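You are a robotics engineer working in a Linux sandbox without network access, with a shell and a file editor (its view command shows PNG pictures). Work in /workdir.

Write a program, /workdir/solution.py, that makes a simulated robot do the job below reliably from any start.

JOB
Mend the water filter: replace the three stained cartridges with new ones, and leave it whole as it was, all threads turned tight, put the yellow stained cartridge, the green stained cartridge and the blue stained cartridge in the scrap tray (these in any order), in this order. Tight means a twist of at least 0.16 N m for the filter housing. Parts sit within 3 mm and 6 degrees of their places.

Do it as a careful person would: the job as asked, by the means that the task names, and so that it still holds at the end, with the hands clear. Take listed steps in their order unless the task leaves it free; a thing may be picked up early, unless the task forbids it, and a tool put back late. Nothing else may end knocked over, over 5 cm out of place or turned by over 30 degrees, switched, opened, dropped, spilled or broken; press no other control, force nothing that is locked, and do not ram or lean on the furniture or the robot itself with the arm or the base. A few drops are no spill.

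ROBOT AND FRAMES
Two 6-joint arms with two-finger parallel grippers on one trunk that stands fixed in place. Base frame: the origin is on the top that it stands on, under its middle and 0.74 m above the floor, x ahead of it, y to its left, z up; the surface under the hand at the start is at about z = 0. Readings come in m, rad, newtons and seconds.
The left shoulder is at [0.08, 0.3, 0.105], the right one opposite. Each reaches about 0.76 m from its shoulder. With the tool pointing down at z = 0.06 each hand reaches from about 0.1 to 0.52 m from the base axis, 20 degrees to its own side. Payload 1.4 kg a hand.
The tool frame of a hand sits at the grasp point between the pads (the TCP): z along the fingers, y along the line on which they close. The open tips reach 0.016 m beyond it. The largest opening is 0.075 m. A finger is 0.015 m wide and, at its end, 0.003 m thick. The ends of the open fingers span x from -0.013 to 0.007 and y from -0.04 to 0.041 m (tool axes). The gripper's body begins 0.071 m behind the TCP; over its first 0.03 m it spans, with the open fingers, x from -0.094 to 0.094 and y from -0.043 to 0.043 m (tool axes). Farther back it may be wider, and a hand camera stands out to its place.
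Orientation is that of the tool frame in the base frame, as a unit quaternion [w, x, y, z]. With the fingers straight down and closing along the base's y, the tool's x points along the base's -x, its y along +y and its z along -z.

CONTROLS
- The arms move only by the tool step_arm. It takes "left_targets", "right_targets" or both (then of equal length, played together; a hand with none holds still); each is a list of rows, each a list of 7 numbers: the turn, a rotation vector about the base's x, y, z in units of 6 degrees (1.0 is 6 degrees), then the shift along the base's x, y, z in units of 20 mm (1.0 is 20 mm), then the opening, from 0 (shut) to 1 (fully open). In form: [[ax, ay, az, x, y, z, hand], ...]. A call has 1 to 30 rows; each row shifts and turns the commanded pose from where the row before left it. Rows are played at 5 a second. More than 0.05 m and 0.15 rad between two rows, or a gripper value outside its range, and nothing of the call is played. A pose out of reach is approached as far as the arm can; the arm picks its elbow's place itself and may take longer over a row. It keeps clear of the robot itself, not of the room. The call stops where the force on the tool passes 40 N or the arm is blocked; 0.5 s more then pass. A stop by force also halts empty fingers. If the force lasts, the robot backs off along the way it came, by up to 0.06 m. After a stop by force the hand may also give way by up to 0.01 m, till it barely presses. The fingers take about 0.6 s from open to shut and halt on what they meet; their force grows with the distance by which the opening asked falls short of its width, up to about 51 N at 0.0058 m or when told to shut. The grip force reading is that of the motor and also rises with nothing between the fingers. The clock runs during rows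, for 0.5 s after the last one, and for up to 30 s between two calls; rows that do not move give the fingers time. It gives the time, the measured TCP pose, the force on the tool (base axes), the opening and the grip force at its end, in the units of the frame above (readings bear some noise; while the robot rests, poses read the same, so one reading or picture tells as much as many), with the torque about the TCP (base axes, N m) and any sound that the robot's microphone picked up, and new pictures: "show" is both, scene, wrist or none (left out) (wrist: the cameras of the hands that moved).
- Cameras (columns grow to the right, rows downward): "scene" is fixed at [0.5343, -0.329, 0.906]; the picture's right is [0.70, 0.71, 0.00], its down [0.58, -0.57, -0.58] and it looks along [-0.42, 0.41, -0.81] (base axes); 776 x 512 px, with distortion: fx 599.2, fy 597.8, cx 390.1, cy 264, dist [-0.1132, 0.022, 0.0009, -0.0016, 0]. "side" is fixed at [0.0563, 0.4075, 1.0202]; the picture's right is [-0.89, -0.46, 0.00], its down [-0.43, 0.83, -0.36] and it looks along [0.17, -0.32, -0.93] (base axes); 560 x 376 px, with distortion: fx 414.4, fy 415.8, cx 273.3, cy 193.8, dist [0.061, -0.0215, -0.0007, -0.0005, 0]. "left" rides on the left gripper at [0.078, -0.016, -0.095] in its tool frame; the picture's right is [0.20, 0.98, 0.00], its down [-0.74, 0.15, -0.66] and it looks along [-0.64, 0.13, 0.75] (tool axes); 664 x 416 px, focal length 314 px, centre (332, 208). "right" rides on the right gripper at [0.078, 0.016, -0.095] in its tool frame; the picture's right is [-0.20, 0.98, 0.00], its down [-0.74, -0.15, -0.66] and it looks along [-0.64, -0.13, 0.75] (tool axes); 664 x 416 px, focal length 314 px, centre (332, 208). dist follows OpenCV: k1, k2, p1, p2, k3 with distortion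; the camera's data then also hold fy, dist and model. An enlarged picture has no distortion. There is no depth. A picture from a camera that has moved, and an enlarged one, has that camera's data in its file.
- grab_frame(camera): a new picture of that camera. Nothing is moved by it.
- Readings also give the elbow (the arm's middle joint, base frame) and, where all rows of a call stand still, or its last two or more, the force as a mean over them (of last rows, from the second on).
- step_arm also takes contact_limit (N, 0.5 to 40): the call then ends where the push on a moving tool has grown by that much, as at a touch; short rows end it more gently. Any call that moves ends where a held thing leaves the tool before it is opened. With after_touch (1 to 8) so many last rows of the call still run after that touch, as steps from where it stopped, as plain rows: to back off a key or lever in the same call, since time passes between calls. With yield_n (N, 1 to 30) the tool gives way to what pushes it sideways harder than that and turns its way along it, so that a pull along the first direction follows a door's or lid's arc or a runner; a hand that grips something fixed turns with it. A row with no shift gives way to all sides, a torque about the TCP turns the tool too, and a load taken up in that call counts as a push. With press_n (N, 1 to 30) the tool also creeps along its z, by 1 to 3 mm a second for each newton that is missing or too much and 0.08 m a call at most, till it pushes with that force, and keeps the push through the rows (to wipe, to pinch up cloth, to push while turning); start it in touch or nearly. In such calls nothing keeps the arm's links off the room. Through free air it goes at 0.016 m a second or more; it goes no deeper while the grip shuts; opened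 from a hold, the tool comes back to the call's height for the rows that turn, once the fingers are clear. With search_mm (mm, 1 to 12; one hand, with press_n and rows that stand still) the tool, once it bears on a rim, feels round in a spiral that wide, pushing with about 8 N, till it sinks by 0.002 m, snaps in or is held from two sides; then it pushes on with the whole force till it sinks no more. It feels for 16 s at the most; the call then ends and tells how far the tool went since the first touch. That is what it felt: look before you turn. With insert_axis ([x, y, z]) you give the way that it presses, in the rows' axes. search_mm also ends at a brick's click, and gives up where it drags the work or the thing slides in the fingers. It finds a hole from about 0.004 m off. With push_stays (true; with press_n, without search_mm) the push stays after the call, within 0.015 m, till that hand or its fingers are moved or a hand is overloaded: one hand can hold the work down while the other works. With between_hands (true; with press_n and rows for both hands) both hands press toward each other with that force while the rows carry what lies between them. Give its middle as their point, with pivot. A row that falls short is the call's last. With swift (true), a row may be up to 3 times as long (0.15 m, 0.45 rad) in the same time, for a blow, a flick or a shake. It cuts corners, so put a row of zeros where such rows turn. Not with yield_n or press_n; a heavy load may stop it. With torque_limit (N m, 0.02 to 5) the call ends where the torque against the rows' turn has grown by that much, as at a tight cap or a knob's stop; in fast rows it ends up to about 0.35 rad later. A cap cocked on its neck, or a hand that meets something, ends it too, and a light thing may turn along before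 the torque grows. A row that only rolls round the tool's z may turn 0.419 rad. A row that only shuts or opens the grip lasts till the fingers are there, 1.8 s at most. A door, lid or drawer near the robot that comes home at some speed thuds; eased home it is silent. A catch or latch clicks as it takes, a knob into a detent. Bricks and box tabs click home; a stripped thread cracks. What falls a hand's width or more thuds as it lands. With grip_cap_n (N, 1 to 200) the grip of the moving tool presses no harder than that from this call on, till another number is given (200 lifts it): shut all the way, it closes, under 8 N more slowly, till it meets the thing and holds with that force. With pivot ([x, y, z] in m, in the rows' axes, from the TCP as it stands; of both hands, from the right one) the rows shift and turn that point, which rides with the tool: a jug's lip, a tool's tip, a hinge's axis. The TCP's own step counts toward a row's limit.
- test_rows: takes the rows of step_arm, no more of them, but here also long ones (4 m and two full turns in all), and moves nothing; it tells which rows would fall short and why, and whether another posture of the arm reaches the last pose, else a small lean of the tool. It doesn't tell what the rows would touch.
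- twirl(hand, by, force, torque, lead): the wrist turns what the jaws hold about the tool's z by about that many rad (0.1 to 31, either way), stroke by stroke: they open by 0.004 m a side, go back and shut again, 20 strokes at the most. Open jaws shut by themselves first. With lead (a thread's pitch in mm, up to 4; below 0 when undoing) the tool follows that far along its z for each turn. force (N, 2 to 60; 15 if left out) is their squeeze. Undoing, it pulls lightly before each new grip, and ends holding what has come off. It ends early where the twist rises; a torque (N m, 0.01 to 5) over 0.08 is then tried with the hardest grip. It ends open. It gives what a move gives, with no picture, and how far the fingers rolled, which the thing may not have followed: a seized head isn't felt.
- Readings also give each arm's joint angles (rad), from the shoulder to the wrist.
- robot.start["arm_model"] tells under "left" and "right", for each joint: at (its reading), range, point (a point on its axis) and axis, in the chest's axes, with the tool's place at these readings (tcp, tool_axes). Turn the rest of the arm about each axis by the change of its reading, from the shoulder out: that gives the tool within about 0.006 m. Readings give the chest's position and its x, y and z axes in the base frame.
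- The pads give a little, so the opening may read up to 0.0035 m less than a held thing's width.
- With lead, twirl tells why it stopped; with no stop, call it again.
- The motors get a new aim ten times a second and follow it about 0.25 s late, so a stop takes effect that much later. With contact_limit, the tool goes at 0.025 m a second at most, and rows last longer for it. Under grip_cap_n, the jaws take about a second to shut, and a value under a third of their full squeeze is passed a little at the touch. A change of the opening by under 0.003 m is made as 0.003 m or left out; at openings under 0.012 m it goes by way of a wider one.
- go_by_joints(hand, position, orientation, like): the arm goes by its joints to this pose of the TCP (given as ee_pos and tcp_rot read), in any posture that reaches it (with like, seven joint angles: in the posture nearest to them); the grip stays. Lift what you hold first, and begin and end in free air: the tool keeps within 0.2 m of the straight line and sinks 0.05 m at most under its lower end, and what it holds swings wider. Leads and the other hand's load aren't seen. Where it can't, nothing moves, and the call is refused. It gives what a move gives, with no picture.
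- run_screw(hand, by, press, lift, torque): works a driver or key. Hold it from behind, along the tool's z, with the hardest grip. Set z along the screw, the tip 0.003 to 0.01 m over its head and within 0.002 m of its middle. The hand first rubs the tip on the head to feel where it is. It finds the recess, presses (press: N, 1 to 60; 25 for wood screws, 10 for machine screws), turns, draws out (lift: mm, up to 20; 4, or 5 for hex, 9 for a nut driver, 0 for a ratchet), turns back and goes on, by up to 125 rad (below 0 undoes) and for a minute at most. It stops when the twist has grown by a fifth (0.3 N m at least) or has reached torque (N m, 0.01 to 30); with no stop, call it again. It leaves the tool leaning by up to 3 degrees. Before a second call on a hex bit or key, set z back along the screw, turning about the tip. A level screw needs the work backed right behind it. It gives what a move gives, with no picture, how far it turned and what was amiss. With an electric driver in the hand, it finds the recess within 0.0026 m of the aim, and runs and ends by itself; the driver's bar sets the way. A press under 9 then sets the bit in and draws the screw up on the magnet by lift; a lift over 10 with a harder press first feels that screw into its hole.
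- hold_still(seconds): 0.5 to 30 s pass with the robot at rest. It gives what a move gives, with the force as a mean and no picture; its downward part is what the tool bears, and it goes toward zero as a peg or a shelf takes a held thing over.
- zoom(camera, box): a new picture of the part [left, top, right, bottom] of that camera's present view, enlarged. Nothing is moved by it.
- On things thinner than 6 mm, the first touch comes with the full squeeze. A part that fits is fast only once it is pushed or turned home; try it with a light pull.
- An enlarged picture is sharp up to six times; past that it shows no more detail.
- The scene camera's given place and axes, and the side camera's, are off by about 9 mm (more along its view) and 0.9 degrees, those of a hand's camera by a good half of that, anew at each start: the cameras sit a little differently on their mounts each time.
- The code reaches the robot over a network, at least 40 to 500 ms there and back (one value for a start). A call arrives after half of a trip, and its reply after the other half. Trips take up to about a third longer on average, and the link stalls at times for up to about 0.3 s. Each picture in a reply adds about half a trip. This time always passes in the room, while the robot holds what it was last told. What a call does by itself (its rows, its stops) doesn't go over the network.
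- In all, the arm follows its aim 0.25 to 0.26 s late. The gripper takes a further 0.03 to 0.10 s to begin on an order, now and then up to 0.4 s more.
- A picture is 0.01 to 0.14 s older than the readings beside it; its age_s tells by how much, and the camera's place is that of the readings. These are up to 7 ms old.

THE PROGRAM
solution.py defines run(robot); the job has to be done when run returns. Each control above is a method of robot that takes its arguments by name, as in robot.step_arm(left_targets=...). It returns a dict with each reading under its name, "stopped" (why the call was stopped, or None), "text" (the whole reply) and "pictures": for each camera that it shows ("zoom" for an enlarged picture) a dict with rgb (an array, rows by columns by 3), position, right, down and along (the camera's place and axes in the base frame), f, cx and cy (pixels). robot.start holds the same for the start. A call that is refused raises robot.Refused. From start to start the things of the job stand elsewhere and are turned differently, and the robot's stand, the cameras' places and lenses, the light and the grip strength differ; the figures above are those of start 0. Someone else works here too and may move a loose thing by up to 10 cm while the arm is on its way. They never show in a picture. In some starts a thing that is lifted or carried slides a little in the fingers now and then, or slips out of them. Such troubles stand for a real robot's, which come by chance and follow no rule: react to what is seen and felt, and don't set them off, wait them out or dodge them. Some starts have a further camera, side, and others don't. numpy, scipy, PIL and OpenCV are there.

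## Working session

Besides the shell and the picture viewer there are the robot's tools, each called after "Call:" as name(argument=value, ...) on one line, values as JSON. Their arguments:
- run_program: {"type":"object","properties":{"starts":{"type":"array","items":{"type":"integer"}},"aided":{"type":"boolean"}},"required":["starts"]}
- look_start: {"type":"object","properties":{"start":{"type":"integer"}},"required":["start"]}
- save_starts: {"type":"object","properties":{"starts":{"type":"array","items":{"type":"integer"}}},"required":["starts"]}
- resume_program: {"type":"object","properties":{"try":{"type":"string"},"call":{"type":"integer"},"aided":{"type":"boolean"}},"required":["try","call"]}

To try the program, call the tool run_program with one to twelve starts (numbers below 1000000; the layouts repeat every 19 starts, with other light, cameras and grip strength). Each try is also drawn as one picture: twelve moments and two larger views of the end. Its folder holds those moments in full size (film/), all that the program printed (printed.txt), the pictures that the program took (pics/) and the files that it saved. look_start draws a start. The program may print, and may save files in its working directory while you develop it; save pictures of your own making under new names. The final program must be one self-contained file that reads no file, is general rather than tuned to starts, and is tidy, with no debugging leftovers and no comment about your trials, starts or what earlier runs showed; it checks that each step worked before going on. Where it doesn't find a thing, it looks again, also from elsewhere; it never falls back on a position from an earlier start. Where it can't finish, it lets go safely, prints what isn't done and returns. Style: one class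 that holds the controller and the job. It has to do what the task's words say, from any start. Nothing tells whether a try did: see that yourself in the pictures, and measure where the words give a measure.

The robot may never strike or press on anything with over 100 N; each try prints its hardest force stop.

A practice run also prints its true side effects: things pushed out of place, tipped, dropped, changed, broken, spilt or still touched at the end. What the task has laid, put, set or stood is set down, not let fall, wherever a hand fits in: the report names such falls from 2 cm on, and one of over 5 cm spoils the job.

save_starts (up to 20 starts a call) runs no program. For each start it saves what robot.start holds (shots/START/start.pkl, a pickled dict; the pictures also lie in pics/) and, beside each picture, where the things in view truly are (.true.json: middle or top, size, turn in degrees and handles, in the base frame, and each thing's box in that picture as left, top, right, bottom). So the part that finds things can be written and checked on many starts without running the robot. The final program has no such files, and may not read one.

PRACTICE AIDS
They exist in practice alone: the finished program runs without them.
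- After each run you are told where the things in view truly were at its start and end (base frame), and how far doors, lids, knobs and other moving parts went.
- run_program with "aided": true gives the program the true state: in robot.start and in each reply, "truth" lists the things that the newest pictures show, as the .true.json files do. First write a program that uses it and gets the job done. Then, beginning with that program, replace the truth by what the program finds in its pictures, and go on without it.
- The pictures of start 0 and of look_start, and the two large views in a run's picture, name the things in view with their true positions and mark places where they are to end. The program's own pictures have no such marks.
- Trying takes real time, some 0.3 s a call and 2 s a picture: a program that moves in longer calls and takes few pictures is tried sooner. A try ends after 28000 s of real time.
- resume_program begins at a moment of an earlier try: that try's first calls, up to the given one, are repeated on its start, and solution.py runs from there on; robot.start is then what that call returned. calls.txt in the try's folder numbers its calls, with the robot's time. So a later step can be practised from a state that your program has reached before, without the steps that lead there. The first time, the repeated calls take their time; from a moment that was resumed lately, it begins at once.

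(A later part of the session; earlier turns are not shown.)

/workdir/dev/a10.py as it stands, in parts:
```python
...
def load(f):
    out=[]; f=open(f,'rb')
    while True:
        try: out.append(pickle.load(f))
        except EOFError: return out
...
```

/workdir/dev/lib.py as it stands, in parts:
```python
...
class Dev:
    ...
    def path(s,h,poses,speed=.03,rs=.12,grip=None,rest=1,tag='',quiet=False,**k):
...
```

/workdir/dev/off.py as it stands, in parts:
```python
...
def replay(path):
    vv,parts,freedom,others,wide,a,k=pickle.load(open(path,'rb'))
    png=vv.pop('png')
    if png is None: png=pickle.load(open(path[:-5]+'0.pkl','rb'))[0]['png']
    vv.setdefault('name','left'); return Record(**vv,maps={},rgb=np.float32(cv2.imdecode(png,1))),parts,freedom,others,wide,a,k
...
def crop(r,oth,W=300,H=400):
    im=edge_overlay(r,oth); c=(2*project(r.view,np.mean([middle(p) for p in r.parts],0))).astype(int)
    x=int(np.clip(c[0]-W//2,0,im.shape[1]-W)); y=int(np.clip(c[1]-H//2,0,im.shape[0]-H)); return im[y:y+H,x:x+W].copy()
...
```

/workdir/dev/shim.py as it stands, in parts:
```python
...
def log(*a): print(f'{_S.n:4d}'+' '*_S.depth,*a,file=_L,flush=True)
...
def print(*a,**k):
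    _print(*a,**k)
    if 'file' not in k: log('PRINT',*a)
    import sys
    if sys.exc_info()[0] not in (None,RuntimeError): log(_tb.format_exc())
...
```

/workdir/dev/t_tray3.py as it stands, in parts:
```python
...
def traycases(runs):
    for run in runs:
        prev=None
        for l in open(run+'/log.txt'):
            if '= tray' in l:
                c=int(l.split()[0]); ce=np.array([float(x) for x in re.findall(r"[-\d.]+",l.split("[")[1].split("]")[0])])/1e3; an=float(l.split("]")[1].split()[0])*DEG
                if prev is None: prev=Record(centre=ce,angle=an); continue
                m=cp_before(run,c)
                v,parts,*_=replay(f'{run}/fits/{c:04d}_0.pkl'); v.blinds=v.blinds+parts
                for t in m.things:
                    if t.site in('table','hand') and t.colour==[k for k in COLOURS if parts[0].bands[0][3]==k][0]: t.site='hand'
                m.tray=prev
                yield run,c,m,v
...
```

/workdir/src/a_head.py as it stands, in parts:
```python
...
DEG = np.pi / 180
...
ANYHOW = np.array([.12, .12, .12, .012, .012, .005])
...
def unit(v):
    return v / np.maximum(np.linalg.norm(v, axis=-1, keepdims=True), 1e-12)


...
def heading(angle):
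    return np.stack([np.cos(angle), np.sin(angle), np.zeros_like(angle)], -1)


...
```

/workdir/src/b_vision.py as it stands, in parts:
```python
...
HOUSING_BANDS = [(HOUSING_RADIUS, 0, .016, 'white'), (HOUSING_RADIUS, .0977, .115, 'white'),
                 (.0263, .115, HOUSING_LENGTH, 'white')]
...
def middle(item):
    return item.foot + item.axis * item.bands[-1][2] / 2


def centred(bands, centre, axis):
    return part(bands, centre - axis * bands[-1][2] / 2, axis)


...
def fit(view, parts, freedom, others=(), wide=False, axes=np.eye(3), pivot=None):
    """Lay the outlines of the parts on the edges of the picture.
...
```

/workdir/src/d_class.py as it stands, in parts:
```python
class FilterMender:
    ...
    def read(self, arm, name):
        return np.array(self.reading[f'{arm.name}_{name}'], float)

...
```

View /tmp/m.png

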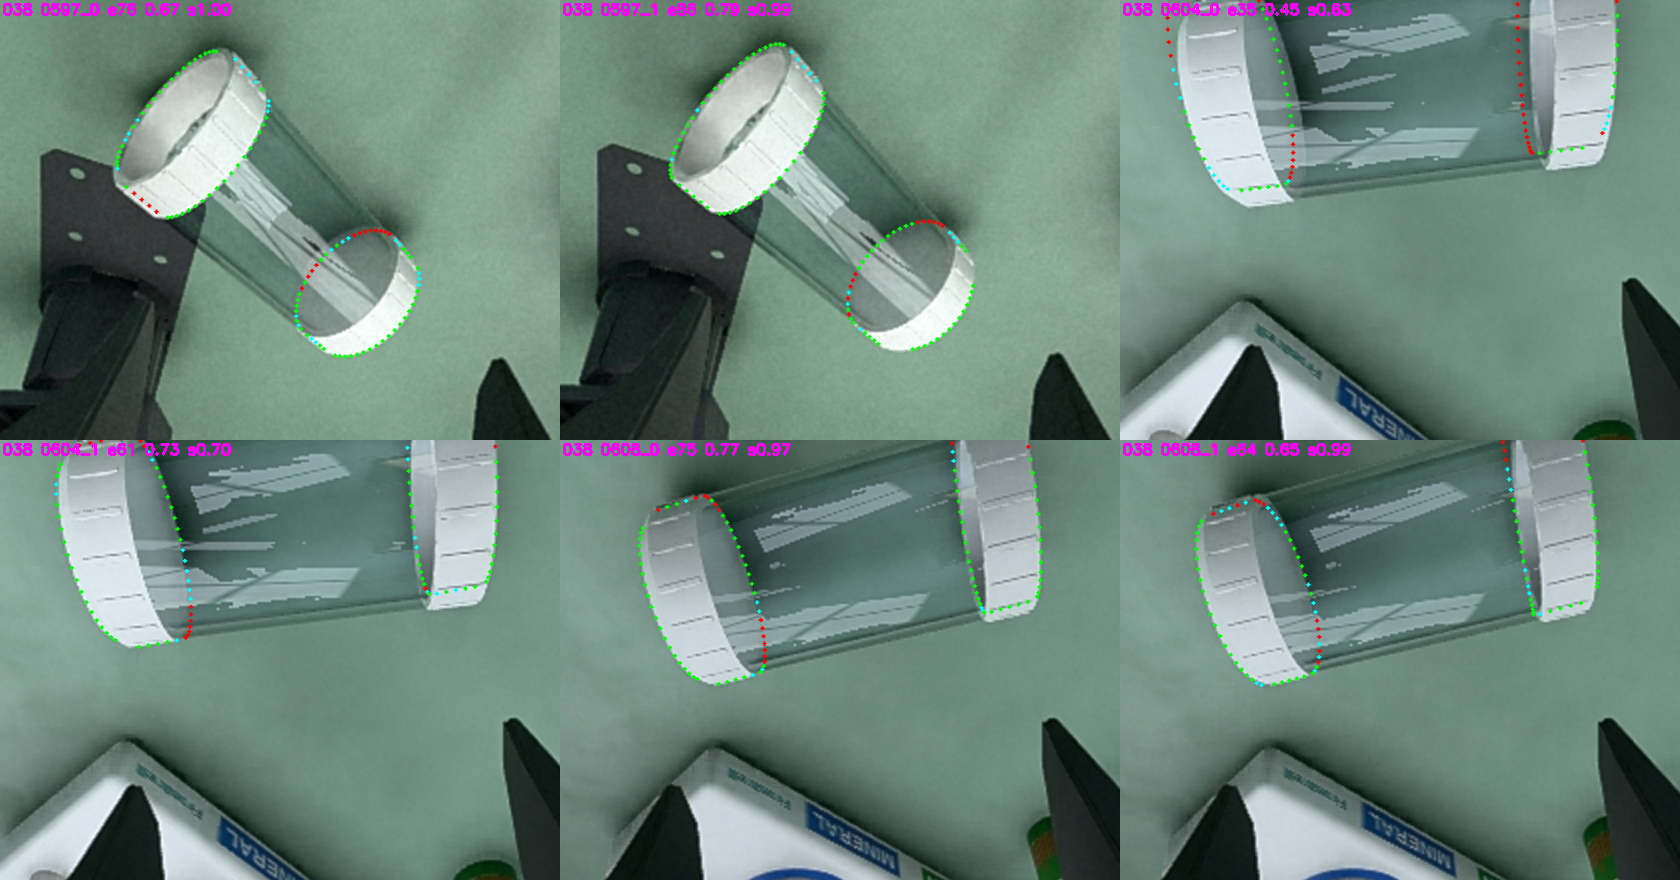

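```bash
cd /workdir; grep -n "HOUSING_BANDS" -A3 src/a_head.py src/b_vision.py | head -20; sed -n 130,167p src/b_vision.py; cat > dev/t_flip.py <<'E'
exec(open('/workdir/dev/off.py').read())
import re,os
cases=[]
for run in sorted(glob.glob('runs/0[23]*')):
    if not os.path.exists(run+'/log.txt'): continue
    seen=set()
    for l in open(run+'/log.txt'):
        mm=re.search(r'^ *(\d+) +=.*housing.* tilt ([\d.]+) hd (-?\d+) TRUE \[(.*?)\] tilt (\d+) yaw (\S+)',l)
        if mm and float(mm[2])>60 and 80<int(mm[5])<100 and int(mm[1]) not in seen:
            seen.add(int(mm[1])); cases.append((run,int(mm[1]),int(mm[3]),float(mm[6]),mm[4]))
for c in cases: print(c)
pickle.dump(cases,open('/tmp/flip.pkl','wb'))
E
python dev/t_flip.py | cut -c1-90 | awk '{print}' | head -70
```

```text
src/b_vision.py:11:HOUSING_BANDS = [(HOUSING_RADIUS, 0, .016, 'white'), (HOUSING_RADIUS, .0977, .115, 'white'),
src/b_vision.py-12-                 (.0263, .115, HOUSING_LENGTH, 'white')]
src/b_vision.py-13-
src/b_vision.py-14-
--
src/b_vision.py:25:    return [*map(ring, COLOURS, feet), *(part(HOUSING_BANDS, foot) for foot in feet)]
src/b_vision.py-26-
src/b_vision.py-27-
src/b_vision.py-28-def filter_place(parts):
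--
src/b_vision.py:310:            return part_probes(view, [ring(colour, foot), part(HOUSING_BANDS, foot)])
src/b_vision.py-311-
src/b_vision.py-312-        rim = feet[:, None] + .033 * heading(SPINS[::2])
src/b_vision.py-313-        likely = shows(view, colour, rim).sum(1) > 1
def probes(eye, item):
    """Groups of (points, colour, wanted, apparent width): where a colour shows, or must not."""
    around = partial(circle, item, eye)
    steep = unit(eye - middle(item)) @ item.axis
    radius, _, length, colour = item.bands[-1]
    if not length:
        angles = np.linspace(-2.4, 2.4, 13)
        return [(around(radius - .004, [0], angles), colour, True, .008),
                (around(radius + .006, [0], angles), 'pale', True, .008)]
    groups, beside = [], []
    for size, low, high, shade in item.bands:
        if high - low > .008:
            heights = np.linspace(low, high, 8)[[1, 6]] if high - low > .03 else [(low + high) / 2]
            groups.append((around(size, heights, np.linspace(-.9, .9, 5)), shade, True,
                           (high - low) * np.sqrt(1 - steep ** 2)))
            if shade == colour:
                beside.append(around(size + .007, heights, [-1.5, 1.5]))
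    end = [length if steep > 0 else 0]
    face = abs(unit(eye - item.foot - end[0] * item.axis) @ item.axis)
    if colour != 'white':
        groups.append((around(.002, end, np.arange(3) * 2.1), 'dark', True, .01 * face))
    if colour != 'white' or steep > 0:
        groups.append((around(.72 * radius, end, np.arange(7) * .9), colour, True, radius * face))
    if colour == 'white':
        beside.append(around(radius, [.04, .06, .08], [-1.1, 1.1]))
    if colour == 'white' and not upright(item):
        through, width = around(.02, end, [-.6, -.45, .45, .6]), .06 * (face - .38)
        groups.append((through, colour, steep > 0, width))
        groups += [(through, 'table', False, width)] if steep > 0 else []
    if colour != 'white' or middle(item)[2] < HOUSING_LENGTH / 2 + TRAY_FLOOR:
        beyond = around(radius + .009, end, np.linspace(1.8, 4.5, 6))
        groups += [(np.vstack(beside), colour, False, .01), (beyond, colour, False, .01 * face)]
    if colour == 'white' and item.foot[2] < TRAY_FLOOR and upright(item):
        groups += [(around(.038, [0], first + np.arange(5) * .4), 'table', True, .01)
                   for first in (-2.8, -.8, 1.2)]
        groups.append((around(.003, [.016], np.arange(3) * 2.1), 'table', True, .04 * (steep - .6)))
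    return groups

('runs/025_start15', 354, 26, -64.0, '224. 237.  29.')
('runs/025_start15', 356, 26, -64.0, '224. 237.  29.')
('runs/025_start15', 360, -153, -64.0, '224. 237.  29.')
('runs/025_start15', 365, 26, -64.0, '224. 237.  29.')
('runs/025_start15', 370, -154, -64.0, '224. 237.  29.')
('runs/026_start15', 363, 26, -64.0, '224. 237.  29.')
('runs/026_start15', 366, 27, -64.0, '224. 237.  29.')
('runs/026_start15', 370, 27, -64.0, '224. 237.  29.')
('runs/026_start15', 384, 60, -30.0, '251. 127.  29.')
('runs/026_start15', 388, 60, -30.0, '251. 127.  29.')
('runs/027_start14', 187, -46, -136.0, '303. 208.  29.')
('runs/027_start14', 189, -47, -136.0, '303. 208.  29.')
('runs/027_start14', 193, -46, -136.0, '303. 208.  29.')
('runs/027_start14', 210, 0, -89.0, '222. 146.  29.')
('runs/027_start14', 214, 1, -89.0, '222. 146.  29.')
('runs/028_start15', 388, 60, -30.0, '251. 127.  29.')
('runs/038_start75', 594, 145, 57.0, ' 124. -176.   29.')
('runs/038_start75', 597, 149, 57.0, ' 124. -176.   29.')
('runs/038_start75', 604, -30, 57.0, ' 124. -176.   29.')
('runs/038_start75', 608, -31, 57.0, ' 124. -176.   29.')
```

```bash
cd /workdir; sed -n 95,128p src/b_vision.py; grep -n "^def find_edges" -A84 src/b_vision.py | cut -d- -f2-; cat > dev/t_flip2.py <<'E'
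exec(open('/workdir/dev/off.py').read())
import os
cases=pickle.load(open('/tmp/flip.pkl','rb')); ims=[]
for run,c,hd,yaw,ce in cases:
    true=-31 if '75' in run else yaw+90
    for cc in ([c] if os.path.exists(f'{run}/fits/{c:04d}_0.pkl') else []):
        v,parts,fr,oth,w,a,k=replay(f'{run}/fits/{cc:04d}_0.pkl')
        if np.linalg.norm(middle(parts[0])*1e3-np.array(ce.split(),float))>40: print(run,c,'skip'); continue
        ax=parts[0].axis*np.sign(parts[0].axis@heading(true*DEG))
        R=[fit(v,[centred(HOUSING_BANDS,middle(parts[0]),s*ax)],ANYHOW,oth) for s in (1,-1)]
        print(run[5:],c,v.name,'steep',round(unit(v.eye-middle(R[0].parts[0]))@ax,2),*[f'| e{r.edges} sh{r.share:.2f} sc{r.score:.2f}' for r in R])
        im=crop(R[0],oth,400,320); cv2.putText(im,f'{run[5:]} {c}',(2,14),0,.5,(255,0,255),2); ims.append(im)
ims=ims[:16]; ims+=[0*ims[0]]*(-len(ims)%4); cv2.imwrite('/tmp/m.png',np.vstack([np.hstack(ims[i:i+4]) for i in range(0,len(ims),4)]))
E
python dev/t_flip2.py
```

```text
def outlines(eye, item):
    """The edges of a part as (points, tangents, outward directions, colour inside, outside)."""
    axis, found = item.axis, []
    level = (eye - item.foot) @ axis
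    distance = np.linalg.norm(eye - item.foot - level * axis)

    def arc(radius, height, first, last, outward, inside, outside):
        angles = np.linspace(first, last, int((last - first) * radius / .0035) + 2)
        points = circle(item, eye, radius, [height], angles)
        radial = (points - item.foot - height * axis) / radius
        found.append((points, np.cross(axis, radial),
                      radial if outward is None else 0 * radial + outward, inside, outside))

    for i, (radius, low, high, colour) in enumerate(item.bands):
        if high == low:
            arc(radius, low, 0, 6.2, None, colour, 'pale')
            continue
        limb = np.arccos(min(radius / max(distance, 1e-3), .9))
        for angle in (-limb, limb) if high - low > .008 and colour == item.bands[0][3] else ():
            heights = np.linspace(low + .002, high - .002, int((high - low) / .003))
            points = circle(item, eye, radius, heights, [angle])
            found.append((points, 0 * points + axis,
                          unit(points - item.foot - np.outer(heights, axis)), colour, None))
        for height, sign in ((low, -1), (high, 1)):
            beyond = item.bands[i + sign] if 0 <= i + sign < len(item.bands) else None
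            if beyond and height in beyond[1:3]:
                if colour in COLOURS:
                    arc(radius, height, .25 - limb, limb - .25, sign * axis, colour, beyond[3])
            elif (level - height) * sign < 0:
                arc(radius, height, .25 - limb, limb - .25, sign * axis, colour, None)
            else:
                arc(radius, height, limb + .15, 2 * np.pi - limb - .15, None, colour, None)
    return found

395:def find_edges(view, parts, others, reach):
    """Seek each outline point within reach pixels: points, their pixels, normals, number sought."""
    steps = np.arange(-reach - 4, reach + 4.1, .5)
    count = len(steps) - 16
    found, sought = [(np.zeros((0, 3)), np.zeros((0, 2)), np.zeros((0, 2)))], 0
    for points, tangents, outward, colour, beyond in (
            edge for item in parts for edge in outlines(view.eye, item)):
        free = (inside(view, project(view, points), 3)
                & ~hidden(points, view.eye, [*parts, *others, *view.blinds]))
        if not free.any():
            continue
        points, pixels = points[free], project(view, points[free])
        along = unit(project(view, points + 1e-4 * tangents[free]) - pixels)
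        normal = along[:, ::-1] * [-1, 1]
        normal *= np.sign(((project(view, points + 1e-4 * outward[free]) - pixels)
                           * normal).sum(1, keepdims=True))
        lines = pixels[:, None] + steps[:, None] * normal[:, None]
        profile = sum(sample(view.rgb, lines + k * along[:, None]) for k in (-1, 0, 1)) / 3
        inner, outer = ((profile[:, k:k + count] + profile[:, k + 2:k + 2 + count]) / 2
                        for k in (3, 11))
        fits = likeness(inner, colour) * (likeness(outer, beyond) if beyond else 1)
        if colour != 'white':
            fits = fits * (1 - likeness(outer, colour))
        slope = np.linalg.norm(profile[:, 6:6 + count] - profile[:, 10:10 + count], axis=-1)
        score = (fits * np.minimum(slope, 40 + .25 * slope)
                 * np.exp(-.5 * (steps[8:-8] / (.9 * reach)) ** 2))
        rows, best = np.arange(len(points)), score.argmax(1)
        first, change = inner[rows, best][:, None], (outer - inner)[rows, best][:, None]
        window = profile[rows[:, None], best[:, None] + np.arange(4, 13)] - first
        crossed = np.clip((window * change).sum(-1) / ((change * change).sum(-1) + 1e-6), 0, 1)
        offset = steps[best + 8] + .5 * (.5 - crossed).sum(1)
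        good = (score[rows, best] > 10) & (fits[rows, best] > .4) & (best > 0) & (best < count - 1)
        found.append((points[good], (pixels + offset[:, None] * normal)[good], normal[good]))
        sought += len(points)
    return (*map(np.vstack, zip(*found)), sought)


def camera_spread(lever, doubt):
    """Covariance of the motion that a point at lever from a doubtful camera seems to make."""
    modes = np.diag(np.repeat(doubt, 3))
    modes[3:, :3] = np.cross(modes[:3, :3], lever).T
    return modes @ modes.T


def fit(view, parts, freedom, others=(), wide=False, axes=np.eye(3), pivot=None):
    """Lay the outlines of the parts on the edges of the picture.

    The motion found is shared between the parts, by their freedom along the axes, and the camera,
    by its doubt. The result holds the parts and the view, both corrected.
    """
    pivot = np.mean([middle(item) for item in parts], 0) if pivot is None else pivot
    modes = np.kron(np.eye(2), axes) * freedom
    prior = modes @ modes.T + camera_spread(pivot - view.eye, view.doubt)
    weight = np.linalg.inv(prior)
    motion = coarse_motion(view, part_probes(view, parts, others), pivot, prior) if wide else STILL

    def result(motion):
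        own, seen = modes @ modes.T @ weight @ motion, Record(**vars(view))
        seen.eye = moved(unmoved(view.eye, pivot, motion), pivot, own)[0]
        seen.axes = turn(own[:3]) @ turn(motion[:3]).T @ view.axes
        seen.blinds = [carried(seen_from(item, view.eye, view.axes), seen.eye, seen.axes)
                       for item in view.blinds]
        return own, seen, [moved_part(item, pivot, own) for item in parts]

    for reach in (10, 6, 4, 2.5, 2):
        own, seen, placed = result(motion)
        points, pixels, normals, sought = find_edges(seen, placed, others, reach)
        points = unmoved(points, pivot, own)
        for _ in range(5):
            trials = motion + np.vstack([STILL, 1e-5 * np.eye(6)])
            misses = ((project(view, moved(points, pivot, trials)) - pixels) * normals).sum(-1)
            slopes = (misses[1:] - misses[0]) / 1e-5
            weighted = slopes / (1 + (misses[0] / (.25 * reach)) ** 2) / 1.5 ** 2
            certainty = weighted @ slopes.T
            motion = motion - np.linalg.solve(certainty + weight,
                                              weighted @ misses[0] + weight @ motion)
    _, seen, placed = result(motion)
    edges = int((np.abs(misses[0]) < 1).sum())
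    return Record(parts=placed, view=seen, pivot=pivot, certainty=certainty, edges=edges,
                  sought=sought, share=edges / max(sought, 1),
                  score=float(agreement(seen, part_probes(seen, placed, others))))


def fingertips(brightest, side):
    """Pixels of both fingertips, from the brightest value that each pixel has shown; or None."""
runs/025_start15 354 skip
025_start15 356 left steep 0.06 | e82 sh0.71 sc0.94 | e70 sh0.61 sc0.94
025_start15 360 left steep -0.74 | e59 sh0.61 sc0.89 | e74 sh0.64 sc0.58
025_start15 365 left steep 0.1 | e94 sh0.82 sc0.99 | e51 sh0.44 sc0.95
025_start15 370 left steep -0.61 | e67 sh0.63 sc0.92 | e76 sh0.67 sc0.99
runs/026_start15 363 skip
026_start15 366 left steep -0.76 | e58 sh0.60 sc0.83 | e80 sh0.71 sc0.54
026_start15 370 left steep -0.73 | e61 sh0.63 sc0.86 | e76 sh0.66 sc0.57
026_start15 384 left steep -0.3 | e83 sh0.73 sc0.99 | e66 sh0.58 sc0.99
026_start15 388 left steep -0.19 | e85 sh0.78 sc1.00 | e62 sh0.57 sc1.00
runs/027_start14 187 skip
027_start14 189 left steep -0.73 | e70 sh0.70 sc0.85 | e66 sh0.57 sc0.70
027_start14 193 left steep -0.47 | e84 sh0.77 sc0.99 | e75 sh0.66 sc0.99
027_start14 210 left steep -0.62 | e74 sh0.71 sc0.97 | e68 sh0.60 sc0.81
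027_start14 214 left steep -0.5 | e81 sh0.75 sc1.00 | e74 sh0.65 sc1.00
028_start15 388 left steep -0.19 | e88 sh0.81 sc0.99 | e64 sh0.59 sc1.00
runs/038_start75 594 skip
038_start75 597 left steep -0.45 | e86 sh0.79 sc0.99 | e76 sh0.67 sc1.00
038_start75 604 right steep -0.02 | e61 sh0.73 sc0.70 | e35 sh0.45 sc0.63
038_start75 608 right steep -0.1 | e75 sh0.77 sc0.97 | e64 sh0.65 sc0.99
```

View /tmp/m.png

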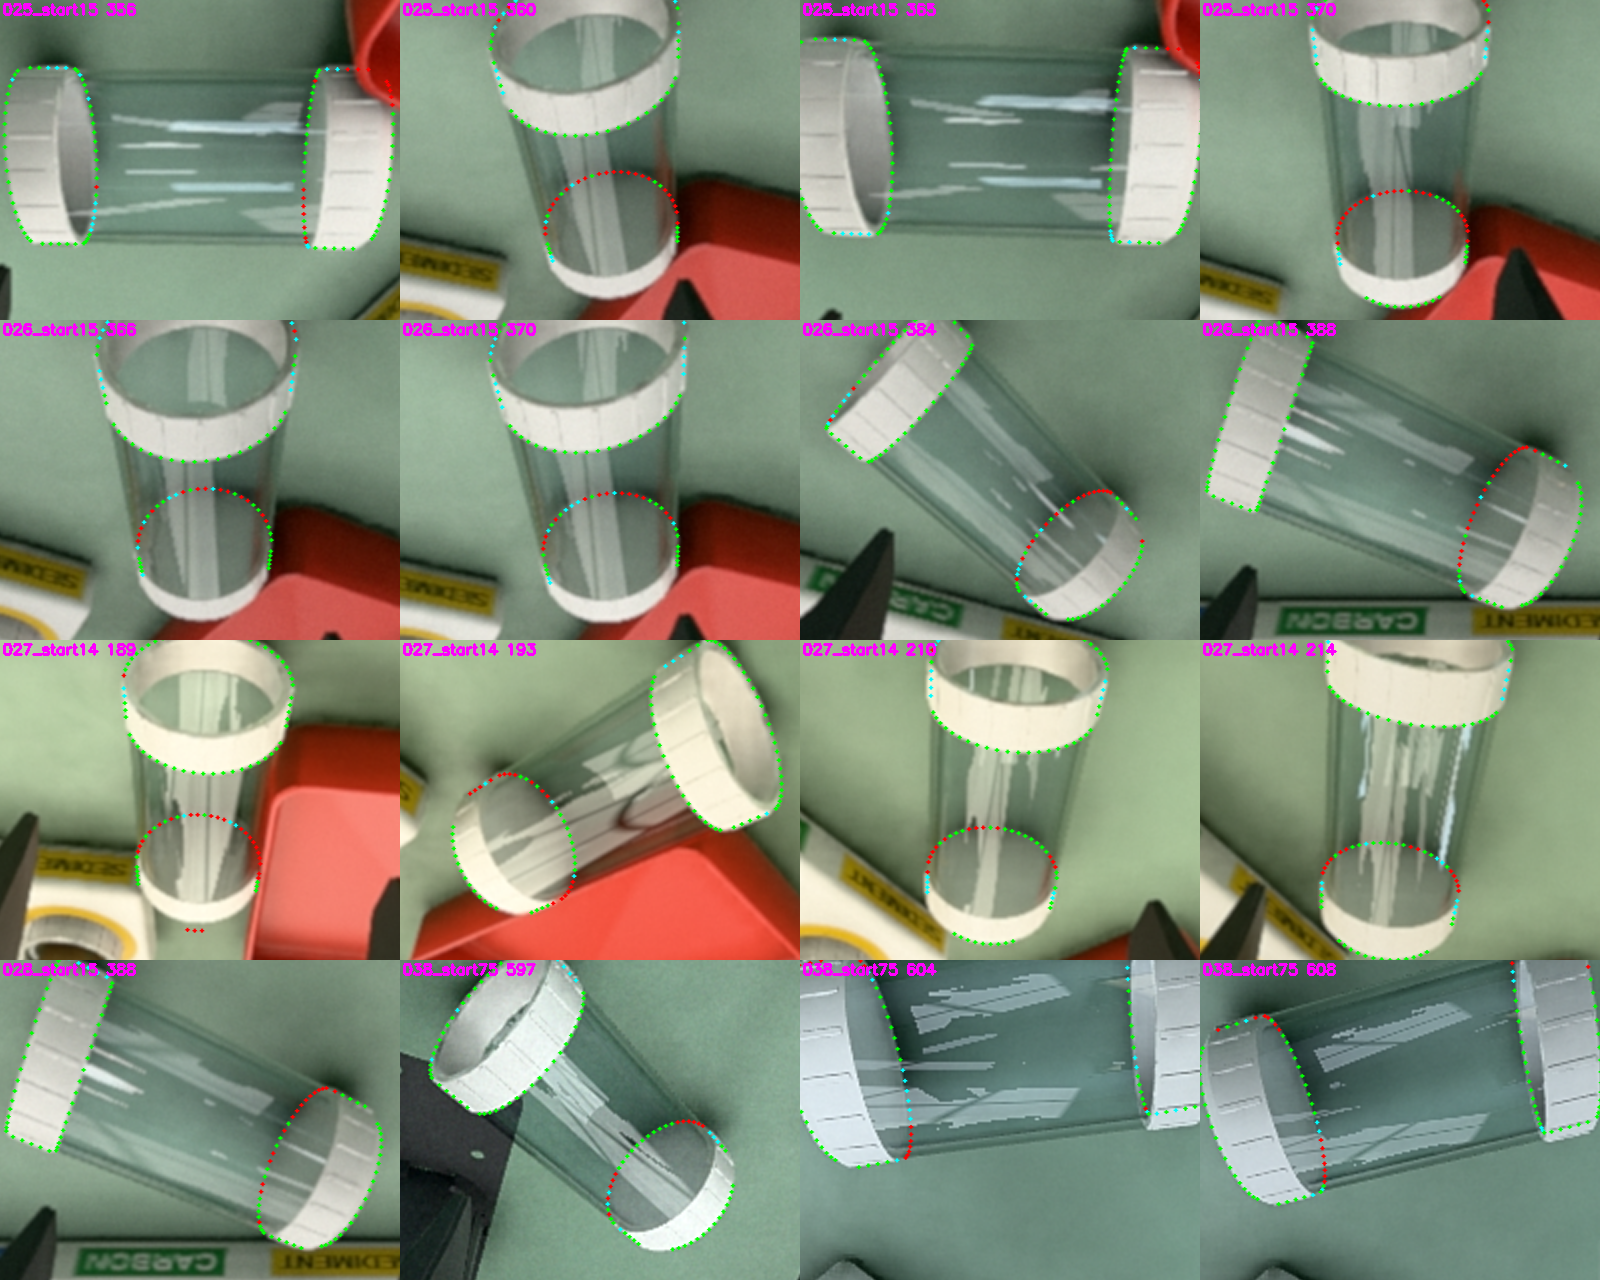

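```bash
cd /workdir && wc -l src/*.py && ls dev | tr '\n' ' '
```

```text
  206 src/a_head.py
  495 src/b_vision.py
   86 src/c_room.py
 1136 src/d_class.py
 1923 total
__pycache__ a1.py a10.py a11.py a2.py a3.py a4.py a5.py a6.py a7.py a8.py a9.py b_vision_old.py build.py core.py e1.py e2.py e3.py e30.py e31.py e32.py e33.py e34.py e35.py e36.py e37.py e38.py e39.py e4.py e40.py e41.py e42.py e43.py ed.py fits.pkl fits2.pkl h1.py h5.py h6.py h_457.py kin.py kin0.py lib.py m0.png m1.png m2.png m3.png m4.png mo.py mont.py off.py ov.py pix.pkl shim.py src_022 src_033 src_036 t_col.py t_crop.py t_det.py t_end.py t_flip.py t_flip2.py t_hand.py t_lag.py t_lay.py t_lay2.py t_lost.py t_merit.py t_pix.py t_rest.py t_self.py t_stand.py t_tint.py t_tips.py t_tips2.py t_tips3.py t_tips4.py t_tray.py t_tray2.py t_tray3.py t_tray4.py tri.py v.png vis.py 
```

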